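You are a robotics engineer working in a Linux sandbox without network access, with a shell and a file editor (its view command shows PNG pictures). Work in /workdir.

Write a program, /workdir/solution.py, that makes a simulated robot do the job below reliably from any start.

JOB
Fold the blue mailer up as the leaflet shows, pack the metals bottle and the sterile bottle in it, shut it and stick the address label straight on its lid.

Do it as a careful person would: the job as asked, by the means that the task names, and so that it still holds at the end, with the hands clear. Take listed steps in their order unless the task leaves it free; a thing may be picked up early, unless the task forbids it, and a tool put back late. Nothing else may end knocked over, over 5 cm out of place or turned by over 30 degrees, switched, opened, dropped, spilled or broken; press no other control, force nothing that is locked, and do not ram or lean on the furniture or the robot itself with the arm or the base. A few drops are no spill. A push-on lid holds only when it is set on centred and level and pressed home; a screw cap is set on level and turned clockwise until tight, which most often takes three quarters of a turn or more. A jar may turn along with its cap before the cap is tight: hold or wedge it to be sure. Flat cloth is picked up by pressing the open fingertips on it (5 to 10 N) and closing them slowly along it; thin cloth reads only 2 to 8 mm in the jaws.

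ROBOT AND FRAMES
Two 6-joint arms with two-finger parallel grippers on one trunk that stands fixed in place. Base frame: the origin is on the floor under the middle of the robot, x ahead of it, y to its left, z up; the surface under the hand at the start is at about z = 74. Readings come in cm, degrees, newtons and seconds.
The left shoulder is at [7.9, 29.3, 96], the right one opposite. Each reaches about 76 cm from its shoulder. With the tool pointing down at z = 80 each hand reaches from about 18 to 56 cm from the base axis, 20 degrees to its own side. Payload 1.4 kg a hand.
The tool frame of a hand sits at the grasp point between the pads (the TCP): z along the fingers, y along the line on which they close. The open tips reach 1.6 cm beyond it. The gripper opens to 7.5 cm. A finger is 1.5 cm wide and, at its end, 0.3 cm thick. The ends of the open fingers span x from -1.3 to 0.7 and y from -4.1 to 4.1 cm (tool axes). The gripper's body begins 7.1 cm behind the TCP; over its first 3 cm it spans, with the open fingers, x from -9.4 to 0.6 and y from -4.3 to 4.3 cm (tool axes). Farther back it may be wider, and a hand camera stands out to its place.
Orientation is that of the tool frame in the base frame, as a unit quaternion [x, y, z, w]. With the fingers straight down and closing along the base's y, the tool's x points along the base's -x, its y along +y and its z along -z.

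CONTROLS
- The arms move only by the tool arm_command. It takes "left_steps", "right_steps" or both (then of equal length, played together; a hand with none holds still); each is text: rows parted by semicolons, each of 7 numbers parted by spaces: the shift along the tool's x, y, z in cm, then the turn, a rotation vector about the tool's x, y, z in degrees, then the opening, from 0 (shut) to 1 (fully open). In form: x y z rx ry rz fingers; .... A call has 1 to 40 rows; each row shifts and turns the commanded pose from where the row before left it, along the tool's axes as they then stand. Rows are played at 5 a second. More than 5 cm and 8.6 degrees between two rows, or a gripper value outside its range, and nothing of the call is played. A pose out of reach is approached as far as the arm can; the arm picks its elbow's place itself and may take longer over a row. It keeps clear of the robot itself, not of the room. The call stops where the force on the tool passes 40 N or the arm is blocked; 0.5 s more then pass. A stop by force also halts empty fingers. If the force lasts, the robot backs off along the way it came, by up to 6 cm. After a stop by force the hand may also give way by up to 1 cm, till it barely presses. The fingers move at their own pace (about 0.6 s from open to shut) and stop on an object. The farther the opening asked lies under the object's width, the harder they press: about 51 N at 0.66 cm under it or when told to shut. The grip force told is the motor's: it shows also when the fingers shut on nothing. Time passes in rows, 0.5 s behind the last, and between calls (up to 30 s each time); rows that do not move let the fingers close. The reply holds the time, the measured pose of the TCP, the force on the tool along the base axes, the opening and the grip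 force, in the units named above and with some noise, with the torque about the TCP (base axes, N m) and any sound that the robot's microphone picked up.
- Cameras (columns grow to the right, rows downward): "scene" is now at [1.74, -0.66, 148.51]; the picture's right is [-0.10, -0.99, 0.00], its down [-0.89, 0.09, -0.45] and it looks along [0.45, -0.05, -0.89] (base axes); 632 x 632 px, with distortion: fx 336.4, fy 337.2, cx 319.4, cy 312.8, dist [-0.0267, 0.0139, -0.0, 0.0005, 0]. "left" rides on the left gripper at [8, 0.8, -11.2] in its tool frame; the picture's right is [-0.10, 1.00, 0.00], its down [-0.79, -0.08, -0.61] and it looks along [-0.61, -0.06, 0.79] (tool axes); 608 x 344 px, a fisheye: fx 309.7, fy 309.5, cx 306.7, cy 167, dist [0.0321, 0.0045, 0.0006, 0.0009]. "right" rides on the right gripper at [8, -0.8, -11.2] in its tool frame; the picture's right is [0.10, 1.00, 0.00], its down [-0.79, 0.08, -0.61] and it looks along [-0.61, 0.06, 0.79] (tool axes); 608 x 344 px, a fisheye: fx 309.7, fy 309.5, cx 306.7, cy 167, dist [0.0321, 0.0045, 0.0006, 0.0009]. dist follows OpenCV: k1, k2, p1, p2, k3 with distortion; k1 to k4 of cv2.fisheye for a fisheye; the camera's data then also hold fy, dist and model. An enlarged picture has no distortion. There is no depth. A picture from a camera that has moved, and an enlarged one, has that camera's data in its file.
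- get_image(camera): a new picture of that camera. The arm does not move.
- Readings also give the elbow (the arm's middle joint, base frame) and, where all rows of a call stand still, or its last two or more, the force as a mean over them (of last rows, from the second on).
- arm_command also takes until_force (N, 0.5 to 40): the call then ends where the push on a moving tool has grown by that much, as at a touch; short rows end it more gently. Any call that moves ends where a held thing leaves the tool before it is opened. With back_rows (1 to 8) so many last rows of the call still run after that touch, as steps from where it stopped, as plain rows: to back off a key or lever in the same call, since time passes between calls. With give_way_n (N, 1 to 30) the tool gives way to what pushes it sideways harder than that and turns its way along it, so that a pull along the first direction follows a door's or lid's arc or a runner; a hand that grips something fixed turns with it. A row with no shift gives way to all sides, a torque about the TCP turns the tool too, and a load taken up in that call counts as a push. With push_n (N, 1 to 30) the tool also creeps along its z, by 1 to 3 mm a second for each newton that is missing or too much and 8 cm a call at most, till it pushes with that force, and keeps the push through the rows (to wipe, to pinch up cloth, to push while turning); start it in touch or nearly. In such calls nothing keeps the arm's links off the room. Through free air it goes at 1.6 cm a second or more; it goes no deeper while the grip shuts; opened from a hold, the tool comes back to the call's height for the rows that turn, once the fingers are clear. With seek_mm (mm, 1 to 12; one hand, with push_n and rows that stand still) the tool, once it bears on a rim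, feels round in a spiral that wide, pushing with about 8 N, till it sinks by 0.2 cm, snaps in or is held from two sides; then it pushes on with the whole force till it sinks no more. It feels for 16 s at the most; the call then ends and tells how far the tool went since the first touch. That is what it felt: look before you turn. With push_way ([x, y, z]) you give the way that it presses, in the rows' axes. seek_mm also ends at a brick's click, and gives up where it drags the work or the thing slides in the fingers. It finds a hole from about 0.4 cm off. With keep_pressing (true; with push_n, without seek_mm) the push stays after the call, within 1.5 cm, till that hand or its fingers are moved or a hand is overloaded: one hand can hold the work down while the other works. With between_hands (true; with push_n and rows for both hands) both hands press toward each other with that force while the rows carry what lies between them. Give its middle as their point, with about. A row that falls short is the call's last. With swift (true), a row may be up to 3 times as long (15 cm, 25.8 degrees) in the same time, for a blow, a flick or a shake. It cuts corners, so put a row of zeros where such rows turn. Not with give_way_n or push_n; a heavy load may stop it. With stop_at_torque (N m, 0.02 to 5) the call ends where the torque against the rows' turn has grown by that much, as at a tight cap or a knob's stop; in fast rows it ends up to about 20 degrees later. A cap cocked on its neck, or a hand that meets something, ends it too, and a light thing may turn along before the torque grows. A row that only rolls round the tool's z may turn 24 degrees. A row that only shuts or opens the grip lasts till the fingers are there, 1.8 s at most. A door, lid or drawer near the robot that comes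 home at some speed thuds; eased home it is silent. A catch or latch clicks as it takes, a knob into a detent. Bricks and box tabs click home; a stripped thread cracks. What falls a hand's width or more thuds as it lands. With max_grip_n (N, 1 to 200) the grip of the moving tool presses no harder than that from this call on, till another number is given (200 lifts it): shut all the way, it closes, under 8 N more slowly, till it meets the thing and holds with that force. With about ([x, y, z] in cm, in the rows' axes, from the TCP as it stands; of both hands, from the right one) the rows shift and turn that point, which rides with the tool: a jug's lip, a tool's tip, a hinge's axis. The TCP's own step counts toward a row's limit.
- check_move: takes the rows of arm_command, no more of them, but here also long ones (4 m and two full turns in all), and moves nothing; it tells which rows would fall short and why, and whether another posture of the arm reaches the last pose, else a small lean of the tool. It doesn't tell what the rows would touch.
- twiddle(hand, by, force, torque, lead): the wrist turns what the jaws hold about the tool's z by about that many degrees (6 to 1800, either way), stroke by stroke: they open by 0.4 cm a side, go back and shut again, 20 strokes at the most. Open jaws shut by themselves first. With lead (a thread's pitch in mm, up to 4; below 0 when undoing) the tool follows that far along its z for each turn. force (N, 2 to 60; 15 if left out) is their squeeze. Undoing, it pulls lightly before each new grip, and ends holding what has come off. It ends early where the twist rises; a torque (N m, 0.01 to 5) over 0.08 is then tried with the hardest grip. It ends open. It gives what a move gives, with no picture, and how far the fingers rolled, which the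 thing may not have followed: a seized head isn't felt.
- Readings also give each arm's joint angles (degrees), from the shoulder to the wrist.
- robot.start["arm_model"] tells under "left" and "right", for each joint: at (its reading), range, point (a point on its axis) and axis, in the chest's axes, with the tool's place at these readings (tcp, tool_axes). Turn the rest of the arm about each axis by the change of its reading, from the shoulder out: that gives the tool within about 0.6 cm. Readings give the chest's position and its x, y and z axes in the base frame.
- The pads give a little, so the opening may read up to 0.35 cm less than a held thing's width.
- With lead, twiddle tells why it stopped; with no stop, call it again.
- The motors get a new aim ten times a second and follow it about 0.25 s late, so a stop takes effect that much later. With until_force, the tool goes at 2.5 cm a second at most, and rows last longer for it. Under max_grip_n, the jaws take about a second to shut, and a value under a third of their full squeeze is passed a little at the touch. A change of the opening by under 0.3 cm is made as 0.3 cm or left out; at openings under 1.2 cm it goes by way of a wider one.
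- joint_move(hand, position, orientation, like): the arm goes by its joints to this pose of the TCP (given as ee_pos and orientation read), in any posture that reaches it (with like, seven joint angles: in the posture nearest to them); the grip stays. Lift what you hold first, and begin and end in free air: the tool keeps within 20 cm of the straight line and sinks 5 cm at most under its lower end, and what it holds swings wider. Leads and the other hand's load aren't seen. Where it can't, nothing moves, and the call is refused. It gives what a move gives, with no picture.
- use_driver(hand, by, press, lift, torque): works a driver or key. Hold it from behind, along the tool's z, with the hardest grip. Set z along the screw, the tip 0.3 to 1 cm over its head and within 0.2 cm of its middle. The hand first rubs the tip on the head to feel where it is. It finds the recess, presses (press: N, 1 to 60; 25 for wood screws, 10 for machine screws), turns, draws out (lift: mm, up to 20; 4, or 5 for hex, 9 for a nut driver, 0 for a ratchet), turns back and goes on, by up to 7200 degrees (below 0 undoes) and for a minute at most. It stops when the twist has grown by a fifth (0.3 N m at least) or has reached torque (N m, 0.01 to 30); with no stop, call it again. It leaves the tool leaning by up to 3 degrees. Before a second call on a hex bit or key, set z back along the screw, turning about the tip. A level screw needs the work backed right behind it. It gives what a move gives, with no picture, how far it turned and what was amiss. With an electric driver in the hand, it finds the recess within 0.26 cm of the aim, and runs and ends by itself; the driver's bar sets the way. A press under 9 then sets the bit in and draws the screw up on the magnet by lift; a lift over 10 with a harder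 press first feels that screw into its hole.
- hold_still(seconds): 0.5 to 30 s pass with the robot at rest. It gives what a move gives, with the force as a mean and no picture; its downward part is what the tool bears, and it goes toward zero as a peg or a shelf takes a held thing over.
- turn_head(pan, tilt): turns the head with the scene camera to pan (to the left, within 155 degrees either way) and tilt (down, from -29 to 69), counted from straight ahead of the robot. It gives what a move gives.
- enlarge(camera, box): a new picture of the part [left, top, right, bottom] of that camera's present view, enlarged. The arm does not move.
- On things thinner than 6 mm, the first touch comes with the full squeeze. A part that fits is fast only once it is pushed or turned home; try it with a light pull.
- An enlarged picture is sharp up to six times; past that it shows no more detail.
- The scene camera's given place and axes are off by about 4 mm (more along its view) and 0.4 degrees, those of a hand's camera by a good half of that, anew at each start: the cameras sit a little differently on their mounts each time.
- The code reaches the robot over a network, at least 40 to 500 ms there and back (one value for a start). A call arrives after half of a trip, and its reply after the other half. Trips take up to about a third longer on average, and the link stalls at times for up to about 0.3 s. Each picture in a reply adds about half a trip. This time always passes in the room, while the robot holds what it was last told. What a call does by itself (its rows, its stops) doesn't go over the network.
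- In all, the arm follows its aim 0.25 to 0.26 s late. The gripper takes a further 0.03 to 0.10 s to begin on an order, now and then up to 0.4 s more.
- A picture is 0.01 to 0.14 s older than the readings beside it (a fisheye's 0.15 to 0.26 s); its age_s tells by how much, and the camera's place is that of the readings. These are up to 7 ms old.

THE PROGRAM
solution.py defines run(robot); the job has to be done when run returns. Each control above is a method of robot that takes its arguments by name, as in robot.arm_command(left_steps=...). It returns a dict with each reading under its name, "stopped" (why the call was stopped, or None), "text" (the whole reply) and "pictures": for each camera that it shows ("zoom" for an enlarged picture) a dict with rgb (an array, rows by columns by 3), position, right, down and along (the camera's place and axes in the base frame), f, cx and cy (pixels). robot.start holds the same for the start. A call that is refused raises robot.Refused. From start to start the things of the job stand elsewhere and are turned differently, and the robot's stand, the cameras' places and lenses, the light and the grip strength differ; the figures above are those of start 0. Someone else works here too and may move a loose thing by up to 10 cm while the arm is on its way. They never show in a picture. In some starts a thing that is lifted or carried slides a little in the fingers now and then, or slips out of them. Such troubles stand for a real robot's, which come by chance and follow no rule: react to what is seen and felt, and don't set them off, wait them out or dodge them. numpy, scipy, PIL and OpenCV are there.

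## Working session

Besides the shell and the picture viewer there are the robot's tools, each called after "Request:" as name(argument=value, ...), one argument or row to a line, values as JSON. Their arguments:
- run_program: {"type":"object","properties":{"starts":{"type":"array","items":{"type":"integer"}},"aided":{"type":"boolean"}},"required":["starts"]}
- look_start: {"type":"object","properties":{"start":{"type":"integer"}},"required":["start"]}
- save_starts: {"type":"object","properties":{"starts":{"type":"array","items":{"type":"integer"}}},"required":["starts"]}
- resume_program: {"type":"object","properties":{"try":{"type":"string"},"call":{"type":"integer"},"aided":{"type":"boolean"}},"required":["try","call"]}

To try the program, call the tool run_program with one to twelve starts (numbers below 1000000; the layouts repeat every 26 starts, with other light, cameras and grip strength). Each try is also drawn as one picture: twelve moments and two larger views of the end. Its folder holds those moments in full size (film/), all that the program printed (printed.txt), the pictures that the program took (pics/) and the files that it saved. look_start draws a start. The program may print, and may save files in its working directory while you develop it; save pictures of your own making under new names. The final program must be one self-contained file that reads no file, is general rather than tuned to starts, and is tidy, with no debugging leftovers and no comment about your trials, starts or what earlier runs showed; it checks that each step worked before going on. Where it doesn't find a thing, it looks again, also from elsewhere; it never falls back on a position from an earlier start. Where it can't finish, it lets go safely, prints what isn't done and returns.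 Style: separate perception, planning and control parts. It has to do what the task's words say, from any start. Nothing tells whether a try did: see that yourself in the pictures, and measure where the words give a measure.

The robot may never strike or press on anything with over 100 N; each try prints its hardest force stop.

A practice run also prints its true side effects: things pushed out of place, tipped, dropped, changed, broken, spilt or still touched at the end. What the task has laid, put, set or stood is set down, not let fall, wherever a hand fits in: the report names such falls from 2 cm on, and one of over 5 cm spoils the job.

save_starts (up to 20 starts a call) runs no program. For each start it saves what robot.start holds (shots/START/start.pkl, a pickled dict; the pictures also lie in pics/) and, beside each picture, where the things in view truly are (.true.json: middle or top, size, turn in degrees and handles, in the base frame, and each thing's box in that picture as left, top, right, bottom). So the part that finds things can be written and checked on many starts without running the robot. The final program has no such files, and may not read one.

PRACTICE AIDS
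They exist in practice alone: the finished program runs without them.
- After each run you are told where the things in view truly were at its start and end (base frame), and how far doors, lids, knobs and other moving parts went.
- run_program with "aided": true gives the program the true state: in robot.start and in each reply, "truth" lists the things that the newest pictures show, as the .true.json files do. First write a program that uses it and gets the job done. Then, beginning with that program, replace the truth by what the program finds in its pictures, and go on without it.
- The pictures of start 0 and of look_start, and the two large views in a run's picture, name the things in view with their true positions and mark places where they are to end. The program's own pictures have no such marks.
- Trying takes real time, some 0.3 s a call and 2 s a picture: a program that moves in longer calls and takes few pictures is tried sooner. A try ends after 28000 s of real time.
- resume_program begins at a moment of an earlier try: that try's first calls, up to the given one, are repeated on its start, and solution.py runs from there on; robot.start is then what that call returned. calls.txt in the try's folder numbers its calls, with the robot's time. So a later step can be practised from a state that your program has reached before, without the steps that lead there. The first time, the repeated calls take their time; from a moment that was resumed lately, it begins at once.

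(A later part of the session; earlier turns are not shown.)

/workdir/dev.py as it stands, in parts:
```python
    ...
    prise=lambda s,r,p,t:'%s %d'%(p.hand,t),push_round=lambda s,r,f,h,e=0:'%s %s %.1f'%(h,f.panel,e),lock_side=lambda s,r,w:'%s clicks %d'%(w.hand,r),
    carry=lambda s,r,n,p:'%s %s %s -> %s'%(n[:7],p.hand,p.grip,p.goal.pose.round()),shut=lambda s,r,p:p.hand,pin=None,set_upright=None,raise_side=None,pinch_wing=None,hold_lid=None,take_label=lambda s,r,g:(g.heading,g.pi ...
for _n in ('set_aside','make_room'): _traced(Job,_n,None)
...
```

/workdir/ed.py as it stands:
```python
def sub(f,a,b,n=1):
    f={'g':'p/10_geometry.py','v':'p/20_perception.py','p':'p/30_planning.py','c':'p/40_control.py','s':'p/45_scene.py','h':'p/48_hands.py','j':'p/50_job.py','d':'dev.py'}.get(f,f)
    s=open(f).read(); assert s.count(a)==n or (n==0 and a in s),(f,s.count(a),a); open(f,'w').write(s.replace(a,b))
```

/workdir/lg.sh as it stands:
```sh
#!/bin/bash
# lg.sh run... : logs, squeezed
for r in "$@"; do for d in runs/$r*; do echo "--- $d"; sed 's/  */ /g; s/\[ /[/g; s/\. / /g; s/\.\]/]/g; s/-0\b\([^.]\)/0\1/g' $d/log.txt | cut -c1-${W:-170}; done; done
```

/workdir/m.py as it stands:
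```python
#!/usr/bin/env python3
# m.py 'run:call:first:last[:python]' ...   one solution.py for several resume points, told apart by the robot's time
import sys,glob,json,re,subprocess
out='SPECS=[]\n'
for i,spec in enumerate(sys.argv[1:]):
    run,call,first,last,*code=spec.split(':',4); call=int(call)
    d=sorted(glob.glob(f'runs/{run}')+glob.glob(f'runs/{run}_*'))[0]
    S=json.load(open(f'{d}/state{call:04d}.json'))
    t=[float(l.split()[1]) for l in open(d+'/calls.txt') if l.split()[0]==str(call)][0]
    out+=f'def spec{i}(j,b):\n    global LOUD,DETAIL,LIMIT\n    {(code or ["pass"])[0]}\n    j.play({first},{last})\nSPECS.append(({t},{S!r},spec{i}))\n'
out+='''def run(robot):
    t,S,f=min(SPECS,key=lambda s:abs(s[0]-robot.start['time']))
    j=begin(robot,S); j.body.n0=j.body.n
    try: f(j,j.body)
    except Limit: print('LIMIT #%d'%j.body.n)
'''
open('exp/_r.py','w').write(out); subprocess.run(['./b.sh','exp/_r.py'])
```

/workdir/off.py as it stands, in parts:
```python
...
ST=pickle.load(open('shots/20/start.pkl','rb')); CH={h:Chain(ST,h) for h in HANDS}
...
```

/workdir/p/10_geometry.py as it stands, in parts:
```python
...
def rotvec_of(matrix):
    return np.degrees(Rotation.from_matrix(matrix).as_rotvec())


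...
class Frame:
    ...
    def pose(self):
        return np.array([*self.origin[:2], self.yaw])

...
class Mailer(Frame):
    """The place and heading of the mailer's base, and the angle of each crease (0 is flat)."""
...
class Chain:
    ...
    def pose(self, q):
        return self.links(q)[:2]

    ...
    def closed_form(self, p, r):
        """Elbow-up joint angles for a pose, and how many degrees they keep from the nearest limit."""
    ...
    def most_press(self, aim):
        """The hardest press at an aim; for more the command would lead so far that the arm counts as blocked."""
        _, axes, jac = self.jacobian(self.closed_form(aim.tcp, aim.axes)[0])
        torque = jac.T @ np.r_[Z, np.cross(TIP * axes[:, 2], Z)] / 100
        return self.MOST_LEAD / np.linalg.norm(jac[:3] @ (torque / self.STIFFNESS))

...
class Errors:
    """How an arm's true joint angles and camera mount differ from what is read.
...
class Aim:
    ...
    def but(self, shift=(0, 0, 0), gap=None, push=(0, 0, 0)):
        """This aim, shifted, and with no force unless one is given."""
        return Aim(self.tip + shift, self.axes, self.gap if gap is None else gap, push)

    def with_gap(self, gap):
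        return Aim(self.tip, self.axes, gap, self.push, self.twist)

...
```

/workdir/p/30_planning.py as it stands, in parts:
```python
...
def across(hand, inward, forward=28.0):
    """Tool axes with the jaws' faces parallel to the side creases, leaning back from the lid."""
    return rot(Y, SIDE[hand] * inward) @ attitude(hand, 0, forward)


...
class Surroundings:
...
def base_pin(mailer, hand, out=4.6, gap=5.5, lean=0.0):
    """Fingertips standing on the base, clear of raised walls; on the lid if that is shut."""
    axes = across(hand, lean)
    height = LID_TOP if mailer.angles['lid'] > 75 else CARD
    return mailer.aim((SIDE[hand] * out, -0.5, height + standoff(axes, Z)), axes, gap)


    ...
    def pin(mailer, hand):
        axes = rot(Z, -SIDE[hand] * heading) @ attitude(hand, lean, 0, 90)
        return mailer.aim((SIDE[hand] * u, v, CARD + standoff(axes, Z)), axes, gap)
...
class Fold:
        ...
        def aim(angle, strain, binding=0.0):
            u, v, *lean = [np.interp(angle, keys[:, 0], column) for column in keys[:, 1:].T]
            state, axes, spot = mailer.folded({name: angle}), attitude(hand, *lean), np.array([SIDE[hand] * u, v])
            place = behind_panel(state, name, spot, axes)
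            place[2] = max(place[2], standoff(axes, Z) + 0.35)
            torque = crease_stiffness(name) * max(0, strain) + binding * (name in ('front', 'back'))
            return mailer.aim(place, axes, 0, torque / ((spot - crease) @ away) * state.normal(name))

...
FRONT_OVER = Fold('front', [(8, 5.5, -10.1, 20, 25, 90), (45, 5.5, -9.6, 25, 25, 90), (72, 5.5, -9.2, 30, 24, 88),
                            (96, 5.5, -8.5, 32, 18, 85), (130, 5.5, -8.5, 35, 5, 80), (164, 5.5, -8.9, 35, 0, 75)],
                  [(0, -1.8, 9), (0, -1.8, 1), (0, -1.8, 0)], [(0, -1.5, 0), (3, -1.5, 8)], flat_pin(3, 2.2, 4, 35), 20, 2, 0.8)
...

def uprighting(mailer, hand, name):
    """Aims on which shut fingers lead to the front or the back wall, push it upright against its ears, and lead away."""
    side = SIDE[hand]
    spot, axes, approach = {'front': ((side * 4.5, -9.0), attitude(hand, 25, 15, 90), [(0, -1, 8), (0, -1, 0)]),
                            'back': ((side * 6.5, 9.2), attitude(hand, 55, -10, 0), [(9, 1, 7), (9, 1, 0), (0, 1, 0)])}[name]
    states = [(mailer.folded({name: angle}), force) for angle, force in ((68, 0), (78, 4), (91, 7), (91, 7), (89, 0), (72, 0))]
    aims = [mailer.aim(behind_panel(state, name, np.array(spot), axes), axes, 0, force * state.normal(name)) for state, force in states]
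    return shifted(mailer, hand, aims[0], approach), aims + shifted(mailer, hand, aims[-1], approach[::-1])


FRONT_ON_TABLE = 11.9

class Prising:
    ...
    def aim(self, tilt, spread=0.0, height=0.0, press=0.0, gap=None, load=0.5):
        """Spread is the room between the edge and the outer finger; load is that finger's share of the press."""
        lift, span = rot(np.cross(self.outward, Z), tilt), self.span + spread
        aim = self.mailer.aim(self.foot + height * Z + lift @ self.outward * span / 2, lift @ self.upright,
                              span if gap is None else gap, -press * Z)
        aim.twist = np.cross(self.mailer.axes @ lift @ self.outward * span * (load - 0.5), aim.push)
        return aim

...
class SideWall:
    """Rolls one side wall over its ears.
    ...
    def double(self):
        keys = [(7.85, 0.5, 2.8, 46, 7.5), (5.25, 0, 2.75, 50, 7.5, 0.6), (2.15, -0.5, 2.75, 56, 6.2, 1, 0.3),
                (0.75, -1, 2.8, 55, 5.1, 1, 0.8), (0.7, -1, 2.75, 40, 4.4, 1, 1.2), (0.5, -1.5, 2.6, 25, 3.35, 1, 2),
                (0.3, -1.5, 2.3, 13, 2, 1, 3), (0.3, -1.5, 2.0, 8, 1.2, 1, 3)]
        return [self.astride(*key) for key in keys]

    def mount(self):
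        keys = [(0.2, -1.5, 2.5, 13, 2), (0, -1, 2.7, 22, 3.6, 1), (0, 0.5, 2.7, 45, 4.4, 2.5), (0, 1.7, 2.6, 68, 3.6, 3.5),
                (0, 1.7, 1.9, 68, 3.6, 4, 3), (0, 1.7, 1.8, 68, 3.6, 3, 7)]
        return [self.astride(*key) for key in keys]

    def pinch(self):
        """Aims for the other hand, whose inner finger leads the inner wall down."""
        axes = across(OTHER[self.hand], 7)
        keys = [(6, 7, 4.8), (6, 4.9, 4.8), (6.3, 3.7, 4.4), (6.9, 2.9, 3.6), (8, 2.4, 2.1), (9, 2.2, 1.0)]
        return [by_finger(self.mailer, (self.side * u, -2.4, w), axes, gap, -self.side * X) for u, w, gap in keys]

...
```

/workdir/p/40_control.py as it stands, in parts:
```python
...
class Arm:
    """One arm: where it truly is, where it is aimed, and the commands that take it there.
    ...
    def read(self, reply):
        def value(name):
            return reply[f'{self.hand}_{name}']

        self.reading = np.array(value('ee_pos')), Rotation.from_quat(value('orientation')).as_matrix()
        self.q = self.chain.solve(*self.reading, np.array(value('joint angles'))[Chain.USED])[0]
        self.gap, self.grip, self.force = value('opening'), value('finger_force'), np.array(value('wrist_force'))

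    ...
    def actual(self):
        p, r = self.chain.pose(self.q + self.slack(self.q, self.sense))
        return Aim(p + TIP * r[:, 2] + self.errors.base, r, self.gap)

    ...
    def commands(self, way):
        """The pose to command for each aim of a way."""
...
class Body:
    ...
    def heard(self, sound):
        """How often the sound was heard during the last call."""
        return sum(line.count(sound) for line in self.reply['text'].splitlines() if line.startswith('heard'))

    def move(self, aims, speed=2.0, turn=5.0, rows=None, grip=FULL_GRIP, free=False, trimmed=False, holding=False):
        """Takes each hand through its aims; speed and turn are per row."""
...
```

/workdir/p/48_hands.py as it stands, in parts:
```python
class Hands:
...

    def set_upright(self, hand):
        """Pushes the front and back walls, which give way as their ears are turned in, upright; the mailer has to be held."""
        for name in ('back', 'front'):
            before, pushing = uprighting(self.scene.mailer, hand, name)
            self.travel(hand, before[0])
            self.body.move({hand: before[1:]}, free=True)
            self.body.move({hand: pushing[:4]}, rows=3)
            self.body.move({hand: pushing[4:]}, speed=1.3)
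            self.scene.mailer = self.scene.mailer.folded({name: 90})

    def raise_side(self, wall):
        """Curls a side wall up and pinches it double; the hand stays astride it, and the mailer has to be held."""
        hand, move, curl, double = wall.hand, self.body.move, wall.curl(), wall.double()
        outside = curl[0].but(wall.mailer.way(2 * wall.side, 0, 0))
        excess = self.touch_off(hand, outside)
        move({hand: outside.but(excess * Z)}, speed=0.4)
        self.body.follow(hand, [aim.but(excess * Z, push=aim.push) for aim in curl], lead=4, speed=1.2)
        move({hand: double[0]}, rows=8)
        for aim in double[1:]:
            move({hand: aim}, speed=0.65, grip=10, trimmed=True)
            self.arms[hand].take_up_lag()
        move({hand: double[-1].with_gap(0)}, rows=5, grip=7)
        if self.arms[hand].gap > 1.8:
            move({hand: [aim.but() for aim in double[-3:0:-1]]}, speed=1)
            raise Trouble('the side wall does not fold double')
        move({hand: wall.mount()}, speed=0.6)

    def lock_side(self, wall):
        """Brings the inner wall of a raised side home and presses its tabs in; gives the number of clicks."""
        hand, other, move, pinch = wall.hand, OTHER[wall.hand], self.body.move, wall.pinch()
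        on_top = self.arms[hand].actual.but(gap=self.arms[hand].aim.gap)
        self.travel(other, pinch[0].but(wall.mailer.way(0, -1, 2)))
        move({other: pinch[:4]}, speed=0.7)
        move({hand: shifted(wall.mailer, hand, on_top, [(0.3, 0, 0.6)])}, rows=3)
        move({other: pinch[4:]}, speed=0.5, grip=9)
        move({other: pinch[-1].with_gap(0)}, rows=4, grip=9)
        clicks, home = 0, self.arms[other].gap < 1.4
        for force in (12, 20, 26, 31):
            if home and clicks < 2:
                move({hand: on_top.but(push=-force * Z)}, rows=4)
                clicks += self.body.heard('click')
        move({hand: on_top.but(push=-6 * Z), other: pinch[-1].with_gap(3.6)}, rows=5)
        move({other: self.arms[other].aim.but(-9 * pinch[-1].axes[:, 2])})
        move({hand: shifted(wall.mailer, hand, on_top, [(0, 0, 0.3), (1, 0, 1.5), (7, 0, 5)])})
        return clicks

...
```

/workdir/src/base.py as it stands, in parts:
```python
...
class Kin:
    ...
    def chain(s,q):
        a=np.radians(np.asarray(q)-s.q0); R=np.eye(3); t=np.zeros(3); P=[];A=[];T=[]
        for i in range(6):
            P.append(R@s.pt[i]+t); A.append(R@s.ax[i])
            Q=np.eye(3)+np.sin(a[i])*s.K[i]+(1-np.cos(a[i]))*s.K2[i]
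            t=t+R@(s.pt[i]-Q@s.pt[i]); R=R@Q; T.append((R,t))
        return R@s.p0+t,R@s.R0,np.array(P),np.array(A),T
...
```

```bash
cd /workdir && cat > t32.py <<'EOF'
exec(open('off.py').read())
def off(hand,aim):
    a=Arm(ST,hand); a.goal=a.chain.closed_form(aim.tcp,aim.axes)[0]; a.q=a.goal.copy(); a.errors=Errors()
    a.commands([aim.but(Z),aim]); p,r=a.chain.pose(a.command); p0,r0=a.chain.pose(a.goal)
    return '%.1f cm %.0f deg'%(np.linalg.norm(p-p0),np.linalg.norm(rotvec_of(r.T@r0))),(a.command-a.goal).round(0),a.goal.round(),'most %.0f'%a.chain.most_press(aim)
m=Mailer(39.3,1,-89); W=SideWall(m,'left')
for f in (8,12): print('other',f,*off('right',m.aim((-10.4,3,6.3),across('right',62,36),0,-f*Z)))
for f in (12,20,26,31): print('mount',f,*off('left',W.mount()[-1].but(push=-f*Z)))
m2=Mailer(44.3,13.6,-94)
for f in (16,19): print('blk',f,*off('right',FRONT_OVER.pin(m2,'right').but(push=-f*Z)))
print('pin',*off('right',base_pin(m,'right').but(push=-24*Z)))
print(CH['left'].limits)
EOF
python3 t32.py
```

```text
other 8 9.1 cm 15 deg [ 0.  4.  2.  9.  2. -2.] [ 42.  48. 122. -55.  81.  69.] most 11
other 12 12.8 cm 22 deg [ 0.  5.  3. 14.  3. -3.] [ 42.  48. 122. -55.  81.  69.] most 11
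mount 12 5.4 cm 12 deg [ 0.  4.  1.  6.  8. -3.] [  5.  49. 137. -57.  36.  50.] most 28
mount 20 8.7 cm 20 deg [ 0.  5.  2. 11. 14. -5.] [  5.  49. 137. -56.  37.  50.] most 28
mount 26 11.8 cm 27 deg [ 0.  7.  3. 14. 18. -6.] [  5.  49. 137. -56.  37.  50.] most 28
mount 31 14.4 cm 32 deg [ 0.  8.  4. 16. 21. -7.] [  5.  50. 137. -56.  38.  50.] most 28
blk 16 11.8 cm 18 deg [0. 7. 4. 7. 5. 0.] [ 40.  64.  64.  29.  66. -40.] most 16
blk 19 13.6 cm 21 deg [0. 8. 5. 8. 6. 0.] [ 40.  64.  64.  29.  66. -40.] most 16
pin 11.2 cm 20 deg [ 0.  7.  5.  7. -5.  0.] [ 43.  38. 113.  11. 108.  38.] most 24
[[-148.  173.]
 [ -88.  118.]
 [   2.  175.]
 [ -88.   88.]
 [   2.  178.]
 [-118.  118.]]
```

```bash
cd /workdir && cat > /tmp/e.py <<'EOF'
exec(open('ed.py').read())
sub('p','''        keys = [(0.2, -1.5, 2.5, 13, 2), (0, -1, 2.7, 22, 3.6, 1), (0, 0.5, 2.7, 45, 4.4, 2.5), (0, 1.7, 2.6, 68, 3.6, 3.5),
                (0, 1.7, 1.9, 68, 3.6, 4, 3), (0, 1.7, 1.8, 68, 3.6, 3, 7)]
''','''        keys = [(0.2, -1.5, 2.5, 13, 2, 0.5), (0.1, -1, 2.7, 22, 3.6, 1), (0.1, 0.5, 2.7, 45, 4.4, 1.5), (0.1, 1.7, 2.6, 68, 3.6, 1.5),
                (0, 1.7, 1.9, 68, 3.6, 2, 3), (0, 1.7, 1.8, 68, 3.6, 2, 7)]
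''')
sub('h','''        move({hand: double[-1].with_gap(0)}, rows=5, grip=7)
''','''        move({hand: double[-1].with_gap(0)}, rows=5, grip=10)
''')
sub('h','''        move({hand: wall.mount()}, speed=0.6)
''','''        for aim in wall.mount():
            move({hand: aim}, speed=0.6)
''')
EOF
python3 /tmp/e.py
./m.py "086_start4:423:5:5:DETAIL=('raise_side','lock_side'); j.on=('left','front','back'); j.prise=lambda *a:0; j.roll_sides=lambda:j.roll_side('left'); LIMIT=70"
```

```text
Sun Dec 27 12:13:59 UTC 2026
```

Request:
resume_program(
  try="086_start4",
  call=423,
  aided=true,
)

```text
start 4: the program ran to its end; ended at 987 s after 51 calls; force stops 0; side effects: none; picture: runs/099_start4/film.png
truly, at the start (base frame, cm): blue mailer middle [49.1, -1.5, 74.1], turned -63.0 degrees; metals bottle middle [40.4, 31.6, 75.7], turned -50.0 degrees; blue mailer inside top [49.5, -1.3, 74.2], turned -63.0 degrees; sterile bottle middle [60.6, 31.9, 75.7], turned -68.0 degrees; address label middle [36.5, -35.7, 81.5], turned -75.0 degrees; blue mailer left front ear middle [37.0, 5.4, 74.1], turned to -0.0 degrees (shut 90.0, open 0.0); blue mailer left inner wall middle [41.1, 14.1, 74.1], turned to 0.0 degrees (shut 90.0, open 0.0); blue mailer left wall top middle [42.3, 11.7, 74.1], turned to -0.0 degrees (shut 90.0, open 0.0); blue mailer left outer wall middle [43.6, 9.3, 74.1], turned to 0.0 degrees (shut 90.0, open 0.0); blue mailer left back ear middle [50.6, 12.4, 74.1], turned to 0.0 degrees (shut 90.0, open 0.0); blue mailer front wall middle [42.2, -5.0, 74.1], turned to 0.0 degrees (shut 90.0, open 0.0); blue mailer right front ear middle [47.6, -15.3, 74.1], turned to -0.0 degrees (shut 90.0, open 0.0); blue mailer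 back wall middle [56.1, 2.1, 74.1], turned to 0.0 degrees (shut 90.0, open 0.0); blue mailer left lid wing middle [58.2, 15.1, 74.1], turned to 0.0 degrees (shut 90.0, open 0.0); label feeder middle [40.6, -34.6, 77.7], turned -75.0 degrees; blue mailer right outer wall middle [54.6, -12.2, 74.1], turned to -0.0 degrees (shut 90.0, open 0.0)
truly, at the end (base frame, cm): blue mailer middle [38.9, 1.0, 74.1], turned -91.0 degrees; metals bottle middle [34.0, 52.5, 75.7], turned -60.0 degrees; blue mailer inside top [39.3, 1.0, 74.2], turned -91.0 degrees; sterile bottle middle [45.3, 51.9, 75.7], turned -89.0 degrees; address label middle [36.5, -35.7, 81.5], turned -75.0 degrees; label feeder middle [40.6, -34.6, 77.7], turned -75.0 degrees; blue mailer right lid wing middle [44.6, -9.7, 84.5], turned to 0.3 degrees (shut 90.0, open 0.0); blue mailer right inner wall middle [38.7, -16.5, 74.1], turned to -0.2 degrees (shut 90.0, open 0.0); blue mailer left lid wing middle [44.4, 11.4, 84.5], turned to 15.2 degrees (shut 90.0, open 0.0); blue mailer right wall top middle [38.7, -13.9, 74.1], turned to 0.4 degrees (shut 90.0, open 0.0); blue mailer left wall top middle [39.0, 10.4, 79.1], turned to 90.5 degrees (shut 90.0, open 0.0); blue mailer right front ear middle [35.7, -8.6, 76.5], turned to 82.2 degrees (shut 90.0, open 0.0); blue mailer left front ear middle [35.9, 10.4, 76.5], turned to 89.4 degrees (shut 90.0, open 0.0); blue mailer left outer wall middle [39.0, 10.6, 76.6], turned to 89.5 degrees (shut 90.0, open 0.0); blue mailer right outer wall middle [38.8, -11.1, 74.1], turned to -0.0 degrees (shut 90.0, open 0.0); blue mailer left inner wall middle [39.0, 10.1, 76.6], turned to 89.6 degrees (shut 90.0, open 0.0)
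truly, parts that move: blue mailer left front ear turns from 90 (shut) to 0 (open) degrees: -0 at the start, -0 to 90.2 on the way, 89.4 at the end; blue mailer left inner wall turns from 90 (shut) to 0 (open) degrees: 0 at the start, 0 to 124.1 on the way, 89.6 at the end; blue mailer left wall top turns from 90 (shut) to 0 (open) degrees: -0 at the start, -0 to 91 on the way, 90.5 at the end; blue mailer left outer wall turns from 90 (shut) to 0 (open) degrees: 0 at the start, 0 to 90.6 on the way, 89.5 at the end; blue mailer left back ear turns from 90 (shut) to 0 (open) degrees: 0 at the start, 0 to 92.7 on the way, 89.4 at the end; blue mailer front wall turns from 90 (shut) to 0 (open) degrees: 0 at the start, 0 to 91.5 on the way, 87.3 at the end; blue mailer right front ear turns from 90 (shut) to 0 (open) degrees: -0 at the start, -0 to 82.4 on the way, 82.2 at the end; blue mailer back wall turns from 90 (shut) to 0 (open) degrees: 0 at the start, 0 to 86.7 on the way, 86.7 at the end
THROUGH #474
```

```bash
cd /workdir && W=220 ./lg.sh 099 | sed 's/RBE.*//; s/LW=15?* //' | tail -n +17
```

```text
 448 L[-8.5 -1.5 3.2]3.5 F[0 1 -1] R[3.8 0 1.2]5.5 F[-1 0 23] | [0.1 0 ] 0 back=77 front=87 LBE=92 LFE=89 LI=74 LO=89 LT=53 
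 STOP 449 stopped in row 6 (left hand): the held thing left the tool; the commanded pose is now the measured one
 449 L[-8.9 -1.6 2.8]1.9 F[-1 -2 3] R[3.5 0.6 1.7]5.5 F[1 0 6] | [0.1 0 ] 0 back=78 front=87 LBE=89 LFE=89 LI=109 LO=89 LT=44 
 450 L[-8.9 -1.7 2.7]1.9 F[-3 -2 5] R[3.8 0 1.2]5.5 F[-1 2 23] | [0.1 0 ] 0 back=78 front=87 LBE=89 LFE=89 LI=111 LO=89 LT=43 
 451 L[-9.1 -1.7 2.6]1.3 F[-4 -5 10] R[3.8 0 1.2]5.5 F[-1 0 24] | [0.1 0 ] 0 back=79 front=87 LBE=89 LFE=90 LI=117 LO=90 LT=48 
 452 L[-9.3 -1.6 2.4]1.0 F[-1 -2 12] R[3.8 0 1.2]5.5 F[-1 1 23] | [0.1 0 ] 0 back=80 front=87 LBE=90 LFE=90 LI=119 LO=90 LT=53 
 453 L[-8.9 -1.7 2.3]2.0 F[2 1 -2] R[3.8 0 1.2]5.5 F[-1 1 24] | [0.1 0 ] 0 back=80 front=87 LBE=89 LFE=89 LI=111 LO=89 LT=45 
 454 L[-8.4 -1.4 3 ]3.6 F[0 1 -2] R[3.8 0 1.2]5.5 F[-1 0 24] | [0.1 0 ] 0 back=80 front=87 LBE=89 LFE=89 LI=92 LO=86 LT=36 
 455 L[-8.3 -0.1 4 ]4.4 F[-1 -1 2] R[3.8 0 1.2]5.5 F[0 1 23] | [0.1 0 ] 0 back=80 front=87 LBE=90 LFE=90 LI=68 LO=90 LT=27 
 456 L[-9.1 1.7 4.4]3.5 F[-2 -1 3] R[3.8 -0.1 1.2]5.5 F[-1 1 24] | [0.1 0 ] 0 back=80 front=87 LBE=90 LFE=90 LI=68 LO=90 LT=27 
 457 L[-9.1 1.7 3.7]3.5 F[-4 -2 6] R[3.8 -0.1 1.2]5.5 F[-1 1 23] | [0.1 0 ] 0 back=80 front=87 LBE=90 LFE=90 LI=78 LO=90 LT=34 
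 458 L[-9.1 1.8 3.7]3.6 F[-4 -2 11] R[3.8 -0.1 1.2]5.5 F[-1 1 23] | [0.1 0 ] 0 back=80 front=87 LBE=89 LFE=89 LI=78 LO=89 LT=53 
 460 L[-9.1 1.8 3.7]3.6 F[-3 -1 10] R[-8.2 -3.7 9.6]4.9 F[1 0 -2] | [0.2 0 ] 0 back=80 front=87 LBE=89 LFE=89 LI=78 LO=88 LT=60 
 461 L[-9 1.8 3.6]3.6 F[-4 -1 10] R[-8.4 -2.9 2.8]3.6 F[5 -3 2] | [0.2 0 ] 0 back=80 front=87 LBE=89 LFE=89 LI=80 LO=88 LT=64 
 462 L[-9.4 1.4 4 ]3.5 F[1 1 -3] R[-8.3 -2.7 2.8]3.6 F[4 -2 1] | [0.1 -0.2] 0 back=80 front=87 LBE=89 LFE=89 LI=90 LO=88 LT=53 
 463 L[-9.5 1.4 4 ]3.5 F[1 1 -3] R[-9.2 -2.4 2.2]1.9 F[6 -2 2] | [0 -0.3] -2 back=80 front=87 LBE=89 LFE=89 LI=112 LO=90 LT=52 
 464 L[-9.5 1.4 4 ]3.5 F[1 1 -4] R[-9.3 -2.6 2.1]0.8 F[3 -2 2] | [0.3 -0.4] -2 back=81 front=87 LBE=90 LFE=90 LI=124 LO=90 LT=55 
 465 L[-9.1 1.7 4 ]3.6 F[-3 -2 16] R[-9.3 -2.6 2.1]0.8 F[4 -1 2] | [0.3 -0.4] -2 back=82 front=87 LBE=90 LFE=90 LI=123 LO=90 LT=56 
 466 L[-9 1.6 4.1]3.7 F[0 0 23] R[-9.3 -2.6 2 ]0.8 F[3 0 2] | [0.3 -0.4] -2 back=82 front=87 LBE=90 LFE=90 LI=116 LO=90 LT=64 
 467 L[-8.9 1.5 4 ]3.8 F[1 2 25] R[-9.3 -2.6 2 ]0.8 F[3 -1 1] | [0.3 -0.4] -2 back=83 front=87 LBE=90 LFE=90 LI=108 LO=90 LT=73 
 SOUND 468 heard: click, click
 468 L[-8.9 1.5 3.9]3.9 F[1 2 31] R[-9.3 -2.6 2 ]0.8 F[3 -1 1] | [0.3 -0.4] -2 back=84 front=87 LBE=90 LFE=90 LI=92 LO=90 LT=88 
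 469 L[-9.3 1.5 3.6]3.6 F[-1 1 3] R[-8.9 -2.8 2.1]3.5 F[-1 1 -1] | [0.3 -0.4] -2 back=86 front=87 LBE=89 LFE=89 LI=90 LO=89 LT=91 
 470 L[-9.3 1.5 3.6]3.6 F[0 0 2] R[-8 -7 9.5]3.6 F[-3 3 -1] | [0.3 -0.4] -2 back=86 front=87 LBE=89 LFE=89 LI=90 LO=89 LT=91 
 471 L[-16 1.5 8.6]3.6 F[1 0 -2] R[-8 -7 9.5]3.6 F[-4 3 -1] | [0.2 -0.4] -2 back=87 front=87 LBE=89 LFE=89 LI=90 LO=90 LT=90 
 lock_side#459-471 left clicks 2
 look#474 (39.0 1.1 -91)d[0.1 0.1]0 ov0.95 LO=90
 done #474 t0 cpu4
```

```bash
cd /workdir && cat > /tmp/e.py <<'EOF'
exec(open('ed.py').read())
sub('h','''        if self.arms[hand].gap > 1.8:
            move({hand: [aim.but() for aim in double[-3:0:-1]]}, speed=1)
''','''        if not self.pinches(hand, double[-1]):
            move({hand: [aim.but() for aim in double[-3:0:-1]]}, speed=1)
''')
sub('h','''    def raise_side(self, wall):
''','''    def pinches(self, hand, aim):
        """Whether the jaws are down at their aim and shut on the three layers of a side wall."""
        return 0.3 < self.arms[hand].gap < 1.8 and self.arms[hand].actual.tip[2] < aim.tip[2] + 1.4

    def raise_side(self, wall):
''')
sub('h','''        clicks, home = 0, self.arms[other].gap < 1.4
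        for force in (12, 20, 26, 31):
            if home and clicks < 2:
                move({hand: on_top.but(push=-force * Z)}, rows=4)
                clicks += self.body.heard('click')
''','''        clicks, home, most = 0, self.pinches(other, pinch[-1]), self.arms[hand].chain.most_press(on_top)
        move({other: pinch[-1].with_gap(0)}, rows=2, grip=4)
        for force in (14, 21, 26, 29, 29):
            if home and clicks < 2:
                move({hand: [on_top.but(push=-min(most, force) * Z)] * 2}, rows=4)
                clicks += self.body.heard('click')
''')
s=open('p/48_hands.py').read(); a=s.index('    def set_upright'); b=s.index('    def pinches'); open('p/48_hands.py','w').write(s[:a]+s[b:]); open('exp/old_upright.py','w').write(s[a:b])
s=open('p/30_planning.py').read(); a=s.index('def uprighting'); b=s.index('FRONT_ON_TABLE = '); open('p/30_planning.py','w').write(s[:a]+s[b:]); open('exp/old_upright.py','a').write(s[a:b])
sub('d','set_upright=None,','')
EOF
python3 /tmp/e.py
./m.py "086_start4:423:5:9:DETAIL=('lock_side',); j.on=('top','inner','front','back')" "086_start20:168:3:9:DETAIL=('lock_side',); j.on=('top','inner','front','back')"
```

```text
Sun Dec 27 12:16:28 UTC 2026
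```

Request:
resume_program(
  try="086_start4",
  call=423,
  aided=true,
)

```text
start 4: the program ran to its end; ended at 1588 s after 328 calls; force stops 0; side effects: none; picture: runs/100_start4/film.png
truly, at the start (base frame, cm): blue mailer middle [49.1, -1.5, 74.1], turned -63.0 degrees; metals bottle middle [40.4, 31.6, 75.7], turned -50.0 degrees; blue mailer inside top [49.5, -1.3, 74.2], turned -63.0 degrees; sterile bottle middle [60.6, 31.9, 75.7], turned -68.0 degrees; address label middle [36.5, -35.7, 81.5], turned -75.0 degrees; blue mailer left front ear middle [37.0, 5.4, 74.1], turned to -0.0 degrees (shut 90.0, open 0.0); blue mailer left inner wall middle [41.1, 14.1, 74.1], turned to 0.0 degrees (shut 90.0, open 0.0); blue mailer left wall top middle [42.3, 11.7, 74.1], turned to -0.0 degrees (shut 90.0, open 0.0); blue mailer left outer wall middle [43.6, 9.3, 74.1], turned to 0.0 degrees (shut 90.0, open 0.0); blue mailer left back ear middle [50.6, 12.4, 74.1], turned to 0.0 degrees (shut 90.0, open 0.0); blue mailer front wall middle [42.2, -5.0, 74.1], turned to 0.0 degrees (shut 90.0, open 0.0); blue mailer right front ear middle [47.6, -15.3, 74.1], turned to -0.0 degrees (shut 90.0, open 0.0); blue mailer back wall middle [56.1, 2.1, 74.1], turned to 0.0 degrees (shut 90.0, open 0.0); blue mailer left lid wing middle [58.2, 15.1, 74.1], turned to 0.0 degrees (shut 90.0, open 0.0); label feeder middle [40.6, -34.6, 77.7], turned -75.0 degrees; blue mailer right outer wall middle [54.6, -12.2, 74.1], turned to -0.0 degrees (shut 90.0, open 0.0)
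truly, at the end (base frame, cm): blue mailer middle [37.2, 13.6, 74.1], turned -76.0 degrees; metals bottle middle [34.0, 52.5, 75.7], turned -60.0 degrees; blue mailer inside top [37.6, 13.7, 74.2], turned -76.0 degrees; sterile bottle middle [45.3, 51.9, 75.7], turned -89.0 degrees; address label middle [36.5, -35.7, 81.5], turned -75.0 degrees; blue mailer left lid wing middle [39.3, 24.9, 84.5], turned to 15.4 degrees (shut 90.0, open 0.0); blue mailer left wall top middle [35.0, 22.7, 79.1], turned to 86.8 degrees (shut 90.0, open 0.0); blue mailer right inner wall middle [41.3, -3.2, 75.3], turned to 21.1 degrees (shut 90.0, open 0.0); blue mailer left outer wall middle [34.9, 22.9, 76.6], turned to 89.5 degrees (shut 90.0, open 0.0); blue mailer left back ear middle [37.9, 23.4, 76.4], turned to 89.5 degrees (shut 90.0, open 0.0); blue mailer left inner wall middle [35.0, 22.4, 76.7], turned to 92.4 degrees (shut 90.0, open 0.0); blue mailer right lid wing middle [44.8, 4.5, 84.5], turned to -1.0 degrees (shut 90.0, open 0.0); blue mailer left front ear middle [32.0, 21.9, 76.5], turned to 89.4 degrees (shut 90.0, open 0.0); blue mailer right wall top middle [40.7, -0.8, 74.3], turned to 1.0 degrees (shut 90.0, open 0.0); blue mailer right front ear middle [36.5, 3.5, 76.5], turned to 82.9 degrees (shut 90.0, open 0.0); blue mailer right outer wall middle [40.1, 1.8, 74.2], turned to 2.3 degrees (shut 90.0, open 0.0)
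truly, parts that move: blue mailer left front ear turns from 90 (shut) to 0 (open) degrees: -0 at the start, -0 to 90.7 on the way, 89.4 at the end; blue mailer left inner wall turns from 90 (shut) to 0 (open) degrees: 0 at the start, 0 to 127.6 on the way, 92.4 at the end; blue mailer left wall top turns from 90 (shut) to 0 (open) degrees: -0 at the start, -0 to 89.5 on the way, 86.8 at the end; blue mailer left outer wall turns from 90 (shut) to 0 (open) degrees: 0 at the start, 0 to 90.6 on the way, 89.5 at the end; blue mailer left back ear turns from 90 (shut) to 0 (open) degrees: 0 at the start, 0 to 93.7 on the way, 89.5 at the end; blue mailer front wall turns from 90 (shut) to 0 (open) degrees: 0 at the start, 0 to 91.5 on the way, 87.3 at the end; blue mailer right front ear turns from 90 (shut) to 0 (open) degrees: -0 at the start, -0 to 103.7 on the way, 82.9 at the end; blue mailer back wall turns from 90 (shut) to 0 (open) degrees: 0 at the start, 0 to 91.6 on the way, 91.1 at the end
GAVE UP 5 rolling the side walls #751 the right wall does not lock
```

```bash
cd /workdir && W=200 ./lg.sh 100 | sed 's/[LR][BF]E=[0-9]*?* //g; s/LW=15?* //'
```

```text
--- runs/100_start4
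== 5 rolling the side walls
 459 L[-9 1.7 3.6]3.7 F[-3 -3 11] R[-8.7 -3.5 10.4]4.9 F[1 -1 -2] | [0.2 0 ] 0 back=79 front=86 LI=77 LT=62 RFE=82
 460 L[-9 1.7 3.6]3.7 F[-3 -1 9] R[-8.7 -2.3 3.4]3.6 F[4 -2 2] | [0.2 0 ] 0 back=80 front=86 LI=82 LT=61 RFE=82
 461 L[-9.4 1.4 4 ]3.6 F[2 1 -4] R[-8.7 -2.2 3.3]3.6 F[4 -2 2] | [0 0] 1 back=80 front=86 LI=89 LT=52 RFE=82
 462 L[-9.6 1.5 4.1]3.6 F[1 2 -3] R[-9.3 -2 2.6]1.6 F[6 -3 2] | [0 -0.2] -2 back=80 front=86 LI=115 LT=51 RFE=82
 463 L[-9.5 1.4 4.1]3.6 F[2 2 -2] R[-9.4 -2.2 2.5]0.7 F[0 0 5] | [0.2 -0.2] -1 back=81 front=86 LI=124 LT=56 RFE=82
 464 L[-9.5 1.4 4.1]3.6 F[0 0 -3] R[-9.4 -2.2 2.5]0.7 F[-1 1 6] | [0.2 -0.2] -1 back=81 front=86 LI=124 LT=56 RFE=82
 465 L[-9 1.7 3.9]3.7 F[-4 -3 18] R[-9.3 -2.2 2.5]0.7 F[0 1 5] | [0.2 -0.2] -1 back=82 front=86 LI=124 LT=56 RFE=82
 466 L[-9.1 1.6 4 ]3.8 F[1 -2 23] R[-9.3 -2.2 2.5]0.7 F[-1 0 5] | [0.2 -0.2] -1 back=82 front=87 LI=124 LT=56 RFE=82
 467 L[-9 1.4 3.9]3.9 F[0 -1 28] R[-9.3 -2.2 2.5]0.7 F[0 0 5] | [0.2 -0.2] -1 back=82 front=87 LI=122 LT=57 RFE=82
 468 L[-9 1.5 3.9]3.9 F[0 -4 32] R[-9.3 -2.2 2.5]0.7 F[0 0 4] | [0.2 -0.2] -1 back=82 front=87 LI=120 LT=60 RFE=82
 469 L[-8.9 1.5 3.9]3.9 F[-1 -1 29] R[-9.3 -2.2 2.5]0.7 F[0 1 4] | [0.2 -0.1] -1 back=82 front=87 LI=118 LT=62 RFE=82
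 470 L[-9.2 1.8 3.7]3.6 F[-1 0 1] R[-8.9 -2.6 2.1]3.6 F[2 -1 2] | [0 0] -2 back=83 front=87 LI=90 LT=61 RFE=82
 471 L[-9.2 1.8 3.7]3.6 F[-1 0 3] R[-8.5 -6.3 10.1]3.6 F[-4 3 -1] | [0 0] -2 back=83 front=86 LI=78 LT=61 RFE=82
 472 L[-16 1.4 8.5]3.6 F[1 0 -4] R[-8.4 -6.4 10.1]3.6 F[-4 3 -1] | [1.6 0 ] -2 back=83 front=86 LI=74 LT=37 RFE=82
 lock_side#458-472 left clicks 0
 look#475 (39.5 -0.3 -91)d[0.1 0.1]+0 ov0.95 LO=52 LI=74(46) RBE=76(93)
 STOP 496 stopped in row 7 (left hand): the held thing left the tool; the commanded pose is now the measured one
 508 L[-9 1.8 3.7]3.6 F[-4 -1 10] R[-8.3 -3.8 9.5]4.8 F[2 -1 -1] | [0.1 -0.1] 1 back=82 front=86 LI=85 LT=56 RFE=82
 509 L[-9 1.8 3.6]3.6 F[-4 -1 10] R[-8.6 -2.9 2.8]3.6 F[2 -1 2] | [0.2 -0.1] 1 back=82 front=86 LI=91 LT=56 RFE=82
 510 L[-9.3 1.4 3.9]3.5 F[1 1 -4] R[-8.6 -2.7 2.8]3.6 F[3 -2 1] | [0.1 -0.3] 0 back=82 front=86 LI=100 LT=46 RFE=82
 511 L[-9.3 1.4 4 ]3.5 F[2 1 -4] R[-9 -2.7 1.9]1.9 F[5 -2 1] | [0.1 -0.6] -2 back=82 front=86 LI=120 LT=46 RFE=82
 512 L[-9.2 1.3 4.3]3.5 F[2 1 -3] R[-9 -2.8 2.4]0.6 F[-1 -1 2] | [0.5 -0.7] -1 back=82 front=86 LI=126 LT=53 RFE=82
 513 L[-9.2 1.3 4.3]3.5 F[1 1 -3] R[-9.2 -2.8 2.1]0.7 F[3 -2 3] | [0.3 -0.6] -1 back=82 front=86 LI=125 LT=55 RFE=82
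 514 L[-8.8 1.5 3.9]3.7 F[-2 -3 16] R[-9.2 -2.9 1.8]0.8 F[1 -1 3] | [0.4 -0.6] -1 back=82 front=86 LI=117 LT=63 RFE=82
 515 L[-8.8 1.5 4 ]3.8 F[2 1 22] R[-9.2 -2.9 1.8]0.8 F[1 -2 2] | [0.4 -0.6] -1 back=83 front=86 LI=112 LT=68 RFE=82
 SOUND 516 heard: click, click
 516 L[-8.7 1.4 3.8]3.8 F[3 1 26] R[-9.2 -2.9 1.8]0.8 F[3 -1 1] | [0.4 -0.6] -1 back=84 front=86 LI=93 LT=87 RFE=82
 517 L[-9.1 1.4 3.5]3.6 F[-1 -1 3] R[-8.6 -2.8 1.9]3.5 F[2 -1 -1] | [0.4 -0.6] -1 back=86 front=87 LI=91 LT=90 RFE=82
 518 L[-9 1.4 3.6]3.5 F[1 -1 1] R[-8.1 -6.8 9.6]3.6 F[-5 2 -1] | [0.3 -0.6] -1 back=86 front=87 LI=91 LT=90 RFE=82
 519 L[-15.8 1.6 8.4]3.5 F[1 -1 -3] R[-8.1 -6.8 9.6]3.6 F[-4 2 -1] | [0.4 -0.6] -1 back=87 front=87 LI=91 LT=89 RFE=82
 lock_side#507-519 left clicks 2
 look#522 (39.0 -0.4 -92)d[0.1 0.2]+0 ov0.95 LO=89
 prise#522-531 right 32
 look#533 (39.3 0.6 -91)d[0.1 0.2]0 ov0.95 RT=-1 RI=10
 STOP 539 stopped in row 15 (right hand): the held thing left the tool; the commanded pose is now the measured one
 prise#533-543 right 32
 look#545 (39.4 1.0 -91)d[0.1 0.1]0 ov0.95 RT=0(-11) RI=17(28)
 slide#545-553 7/7 -> [39 12 -91]
 look#556 (39.0 8.2 -91)d[0 0.1]0 ov0.95 RBE=76(93) RT=0(-10) RI=17(28)
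 588 L[8.8 -3.2 10.4]4.9 F[-1 -1 -2] R[7.8 0.6 5.6]3.5 F[2 -5 14] | [0.1 -0.1] 0 back=92 front=90 LI=91 LT=88? RI=20
 589 L[8.9 -2.4 4.3]3.6 F[-2 -2 6] R[8.3 1.5 5.4]3.4 F[4 -3 12] | [0.3 0.6] 2 back=91 front=90 LI=91? LT=88? RI=20
 590 L[9 -2.2 4.3]3.6 F[-3 -3 7] R[8.6 1.6 5.4]3.5 F[1 7 -8] | [0.3 0.7] 2 back=90 front=90 LI=91? LT=88? RI=20
 591 L[9.6 -1.9 3.4]1.0 F[-6 -6 5] R[8.8 1.6 5.5]3.5 F[1 4 -6] | [0.4 1 ] 1 back=91 front=90 LI=91? LT=88? RI=20
 592 L[9.6 -2 3.4]0.3 F[-4 -5 5] R[8.7 1.4 5.7]3.6 F[2 4 -6] | [0.4 0.9] 1 back=91 front=90 LI=91? LT=88? RI=20
 593 L[9.5 -2.1 3.4]0.3 F[-2 -3 5] R[8.7 1.4 5.7]3.6 F[1 4 -6] | [0.4 0.9] 1 back=91 front=90 LI=91? LT=88? RI=20
 594 L[8.4 -2.2 2.7]3.5 F[-4 -3 6] R[8.8 1.7 5.7]3.4 F[9 0 10] | [0 0.9] 0 back=92 front=86 LI=91? LT=88? RI=20
 595 L[8.6 -6.2 10.5]3.6 F[2 3 -1] R[8 1.3 5.7]3.5 F[3 -1 9] | [-0.4 0.4] 1 back=92 front=87 LI=91 LT=88? RI=20
 596 L[8.6 -6.2 10.5]3.6 F[3 3 -1] R[14.7 0.4 10.4]3.6 F[-1 2 -3] | [-0.5 0.1] 0 back=92 front=87 LI=91? LT=88 RI=20
 lock_side#587-596 right clicks 0
 look#599 (39.1 8.9 -91)d[0 0.2]+0 ov0.95 RO=2 RT=0(8)
 slide#599-607 3/3 -> [39 12 -91]
 look#610 (38.9 11.5 -90)d[0 0.1]0 ov0.95 LT=88(98) RBE=76(93) RT=0(8)
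 642 L[8.7 -3.1 10.3]4.7 F[-1 0 -2] R[7.8 0.6 5.7]3.5 F[2 -6 14] | [0.1 0 ] 0 back=90 front=88 LI=92 LT=88? RI=21
 643 L[8.9 -2 4.2]3.5 F[-2 -3 6] R[8.3 1.7 5.5]3.5 F[3 -1 13] | [0 1.1] 1 back=89 front=88 LI=92? LT=88? RI=21
 644 L[9.1 -1.9 4.2]3.5 F[-3 -4 8] R[8.8 1.8 5.4]3.5 F[1 7 -9] | [0.2 1.2] 0 back=89 front=88 LI=92? LT=88? RI=21
 645 L[9.5 -1.8 3.4]1.5 F[-5 -4 3] R[9 1.8 5.4]3.5 F[1 3 -5] | [-0.1 1.3] 0 back=90 front=88 LI=92? LT=88? RI=21
 646 L[9.6 -1.8 3.2]0.3 F[-1 -3 8] R[8.8 1.5 5.6]3.5 F[2 6 -7] | [0.5 1 ] 1 back=90 front=88 LI=92? LT=88? RI=21
 647 L[9.7 -1.8 3.2]0.3 F[-2 -4 7] R[8.8 1.5 5.6]3.5 F[1 5 -6] | [0.5 1 ] 1 back=90 front=88 LI=92? LT=88? RI=21
 648 L[9.6 -1.8 3.2]0.3 F[-1 -1 6] R[8.4 1.6 6 ]3.5 F[6 -1 17] | [0.5 0.9] 1 back=91 front=89 LI=92? LT=88? RI=21
 649 L[9.6 -1.8 3.2]0.3 F[-1 -2 5] R[8.4 1.4 6 ]3.4 F[6 -2 22] | [0.4 0.9] 2 back=91 front=89 LI=92? LT=88? RI=21
 650 L[9.6 -1.8 3.2]0.3 F[-1 -1 7] R[8.3 1.6 6.2]3.4 F[8 -2 23] | [0.4 0.8] 2 back=92 front=89 LI=92? LT=88? RI=21
 651 L[9.6 -1.8 3.2]0.3 F[-1 -2 7] R[8.3 1.6 6.1]3.4 F[6 0 21] | [0.4 0.8] 2 back=92 front=89 LI=92? LT=88? RI=21
 652 L[9.6 -1.8 3.2]0.4 F[-2 -2 7] R[8.3 1.6 6.1]3.4 F[6 -1 21] | [0.4 0.8] 2 back=92 front=89 LI=92? LT=88? RI=21
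 653 L[8.3 -2.2 2.7]3.5 F[-6 -5 10] R[8.6 1.5 5.4]3.3 F[7 4 3] | [0.3 0.8] 2 back=91 front=85 LI=92? LT=88? RI=21
 654 L[8.8 -5.8 11.1]3.6 F[0 1 -2] R[7.8 0.8 5.6]3.6 F[1 1 2] | [-0.5 -0.2] 4 back=92 front=86 LI=92 LT=88? RI=21
 655 L[8.8 -5.9 11.1]3.6 F[0 0 -1] R[14.7 0.4 10.7]3.6 F[-1 1 -3] | [-0.5 -0.5] 4 back=92 front=87 LI=92? LT=88 RI=21
 lock_side#641-655 right clicks 0
 look#658 (38.5 12.1 -86)d[0.1 0.1]0 ov0.95 LT=88(100) RO=2
 690 L[8.9 -2.3 11.1]4.8 F[-1 -1 -3] R[7.9 0.8 5.7]3.5 F[3 -5 14] | [0 0.1] 0 back=89 front=89 LI=92 LT=87? RI=21
 691 L[9.2 -1.2 4.5]3.6 F[-2 -2 4] R[8.7 2.2 5.1]3.5 F[5 -3 12] | [0.5 0.7] 2 back=83 front=88 LI=92? LT=87? RI=21
 692 L[9.2 -1.2 4.5]3.6 F[-3 -3 8] R[9 2.1 5 ]3.5 F[2 7 -8] | [0.5 0.9] 1 back=84 front=88 LI=92? LT=87? RI=21
 693 L[9.7 -1.2 4 ]1.3 F[-7 -6 6] R[9 1.9 5.4]3.6 F[3 6 -7] | [0.1 1.6] -2 back=89 front=88 LI=92? LT=87? RI=21
 694 L[9.6 -1.3 3.9]0.2 F[-4 -4 5] R[8.9 1.6 5.5]3.6 F[2 4 -5] | [0.6 1.1] -1 back=89 front=89 LI=92 LT=87? RI=21
 695 L[9.6 -1.3 3.9]0.2 F[-2 -2 7] R[8.9 1.6 5.5]3.6 F[1 5 -7] | [0.6 1.1] -1 back=89 front=89 LI=92 LT=87? RI=21
 696 L[8.4 -1.7 3 ]3.5 F[-4 -1 4] R[8.9 1.9 5.5]3.5 F[9 -2 10] | [0.4 1.1] 0 back=90 front=89 LI=92? LT=87? RI=21
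 697 L[9 -5.5 11.6]3.5 F[0 0 -2] R[8 1.3 5.5]3.6 F[2 -1 8] | [-0.5 0.5] 2 back=91 front=89 LI=92 LT=87? RI=21
 698 L[9 -5.5 11.7]3.5 F[0 1 -3] R[14.7 0.6 10.5]3.6 F[-1 1 -3] | [-0.4 -0.4] 3 back=91 front=89 LI=92? LT=87 RI=21
 lock_side#689-698 right clicks 0
 look#701 (38.1 12.7 -83)d[0.1 0.2]+0 ov0.96 LT=87(99) RO=2 RT=1(9)
 RESET 702 left [-0.2 1.6 -0.8 3.2 -0.9 0 ]
 734 L[9.5 -1.8 11.9]5.0 F[0 0 -2] R[7.9 1.2 5.5]3.5 F[2 -4 12] | [-0.5 0.4] 1 back=90 front=90 LI=92 LT=87? RI=21
 RESET 734 left [-0.8 2.9 0 3.3 -3.5 0.5]
 736 L[8.3 -2.7 3.7]3.5 F[-4 -5 11] R[8 1.3 5.4]3.3 F[4 -3 12] | [-0.5 0.5] 1 back=90 front=89 LI=92? LT=87? RI=21
 737 L[8.5 -2.5 3.8]3.5 F[-3 -4 10] R[8.4 1.4 5.3]3.5 F[0 6 -7] | [-0.4 0.5] 1 back=88 front=89 LI=92? LT=87? RI=21
 738 L[9.2 -2.1 2.4]0.9 F[-7 -4 6] R[8.6 1.7 5.5]3.5 F[2 4 -6] | [0 0.1] 4 back=89 front=89 LI=92? LT=87? RI=21
 739 L[9.2 -2.2 2.4]0.3 F[-1 -1 9] R[8.5 1.6 5.6]3.5 F[3 4 -5] | [-0.2 0.1] 4 back=89 front=89 LI=92? LT=87? RI=21
 740 L[9 -2 2.4]0.3 F[-1 -2 9] R[8.5 1.6 5.6]3.5 F[1 4 -6] | [-0.4 0.2] 4 back=89 front=89 LI=92? LT=87? RI=21
 741 L[9 -2 2.4]0.3 F[0 -2 7] R[8.2 1.5 5.7]3.4 F[5 -2 16] | [-0.4 0.2] 4 back=92 front=89 LI=92? LT=87? RI=21
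 742 L[9.1 -2.1 2.4]0.4 F[-1 0 6] R[8.1 1.4 5.8]3.4 F[5 -1 23] | [-0.5 0.2] 4 back=92 front=89 LI=92? LT=87? RI=21
 743 L[9.1 -2.1 2.4]0.4 F[-2 -2 8] R[8 1.6 5.9]3.4 F[6 -1 22] | [-0.5 0.2] 4 back=92 front=89 LI=92? LT=87? RI=21
 744 L[9.1 -2.1 2.4]0.4 F[-1 0 8] R[8 1.6 5.9]3.4 F[6 -1 21] | [-0.5 0.2] 4 back=92 front=89 LI=92? LT=87? RI=21
 745 L[9.1 -2.1 2.4]0.4 F[-2 -2 8] R[8 1.4 5.9]3.4 F[5 -1 22] | [-0.5 0.2] 4 back=92 front=89 LI=92? LT=87? RI=21
 746 L[7.7 -2.5 2.1]3.5 F[-8 -3 10] R[8.5 1.4 5.2]3.3 F[6 1 4] | [-0.5 0.2] 4 back=91 front=84 LI=92? LT=87? RI=21
 747 L[8.4 -6.5 10.2]3.6 F[0 1 -3] R[7.8 0.9 5.3]3.5 F[0 1 3] | [-1 -0.7] 7 back=91 front=87 LI=92 LT=87? RI=21
 748 L[8.4 -6.5 10.2]3.6 F[1 1 -3] R[14.7 1 10.5]3.6 F[-2 2 -2] | [-1 -0.8] 7 back=91 front=87 LI=92? LT=87 RI=21
 lock_side#733-748 right clicks 0
 look#751 (37.3 13.7 -76)d[0.1 0.1]0 ov0.96 LT=87(99) RO=2 RT=1(9)
GAVE UP the right wall does not lock
```

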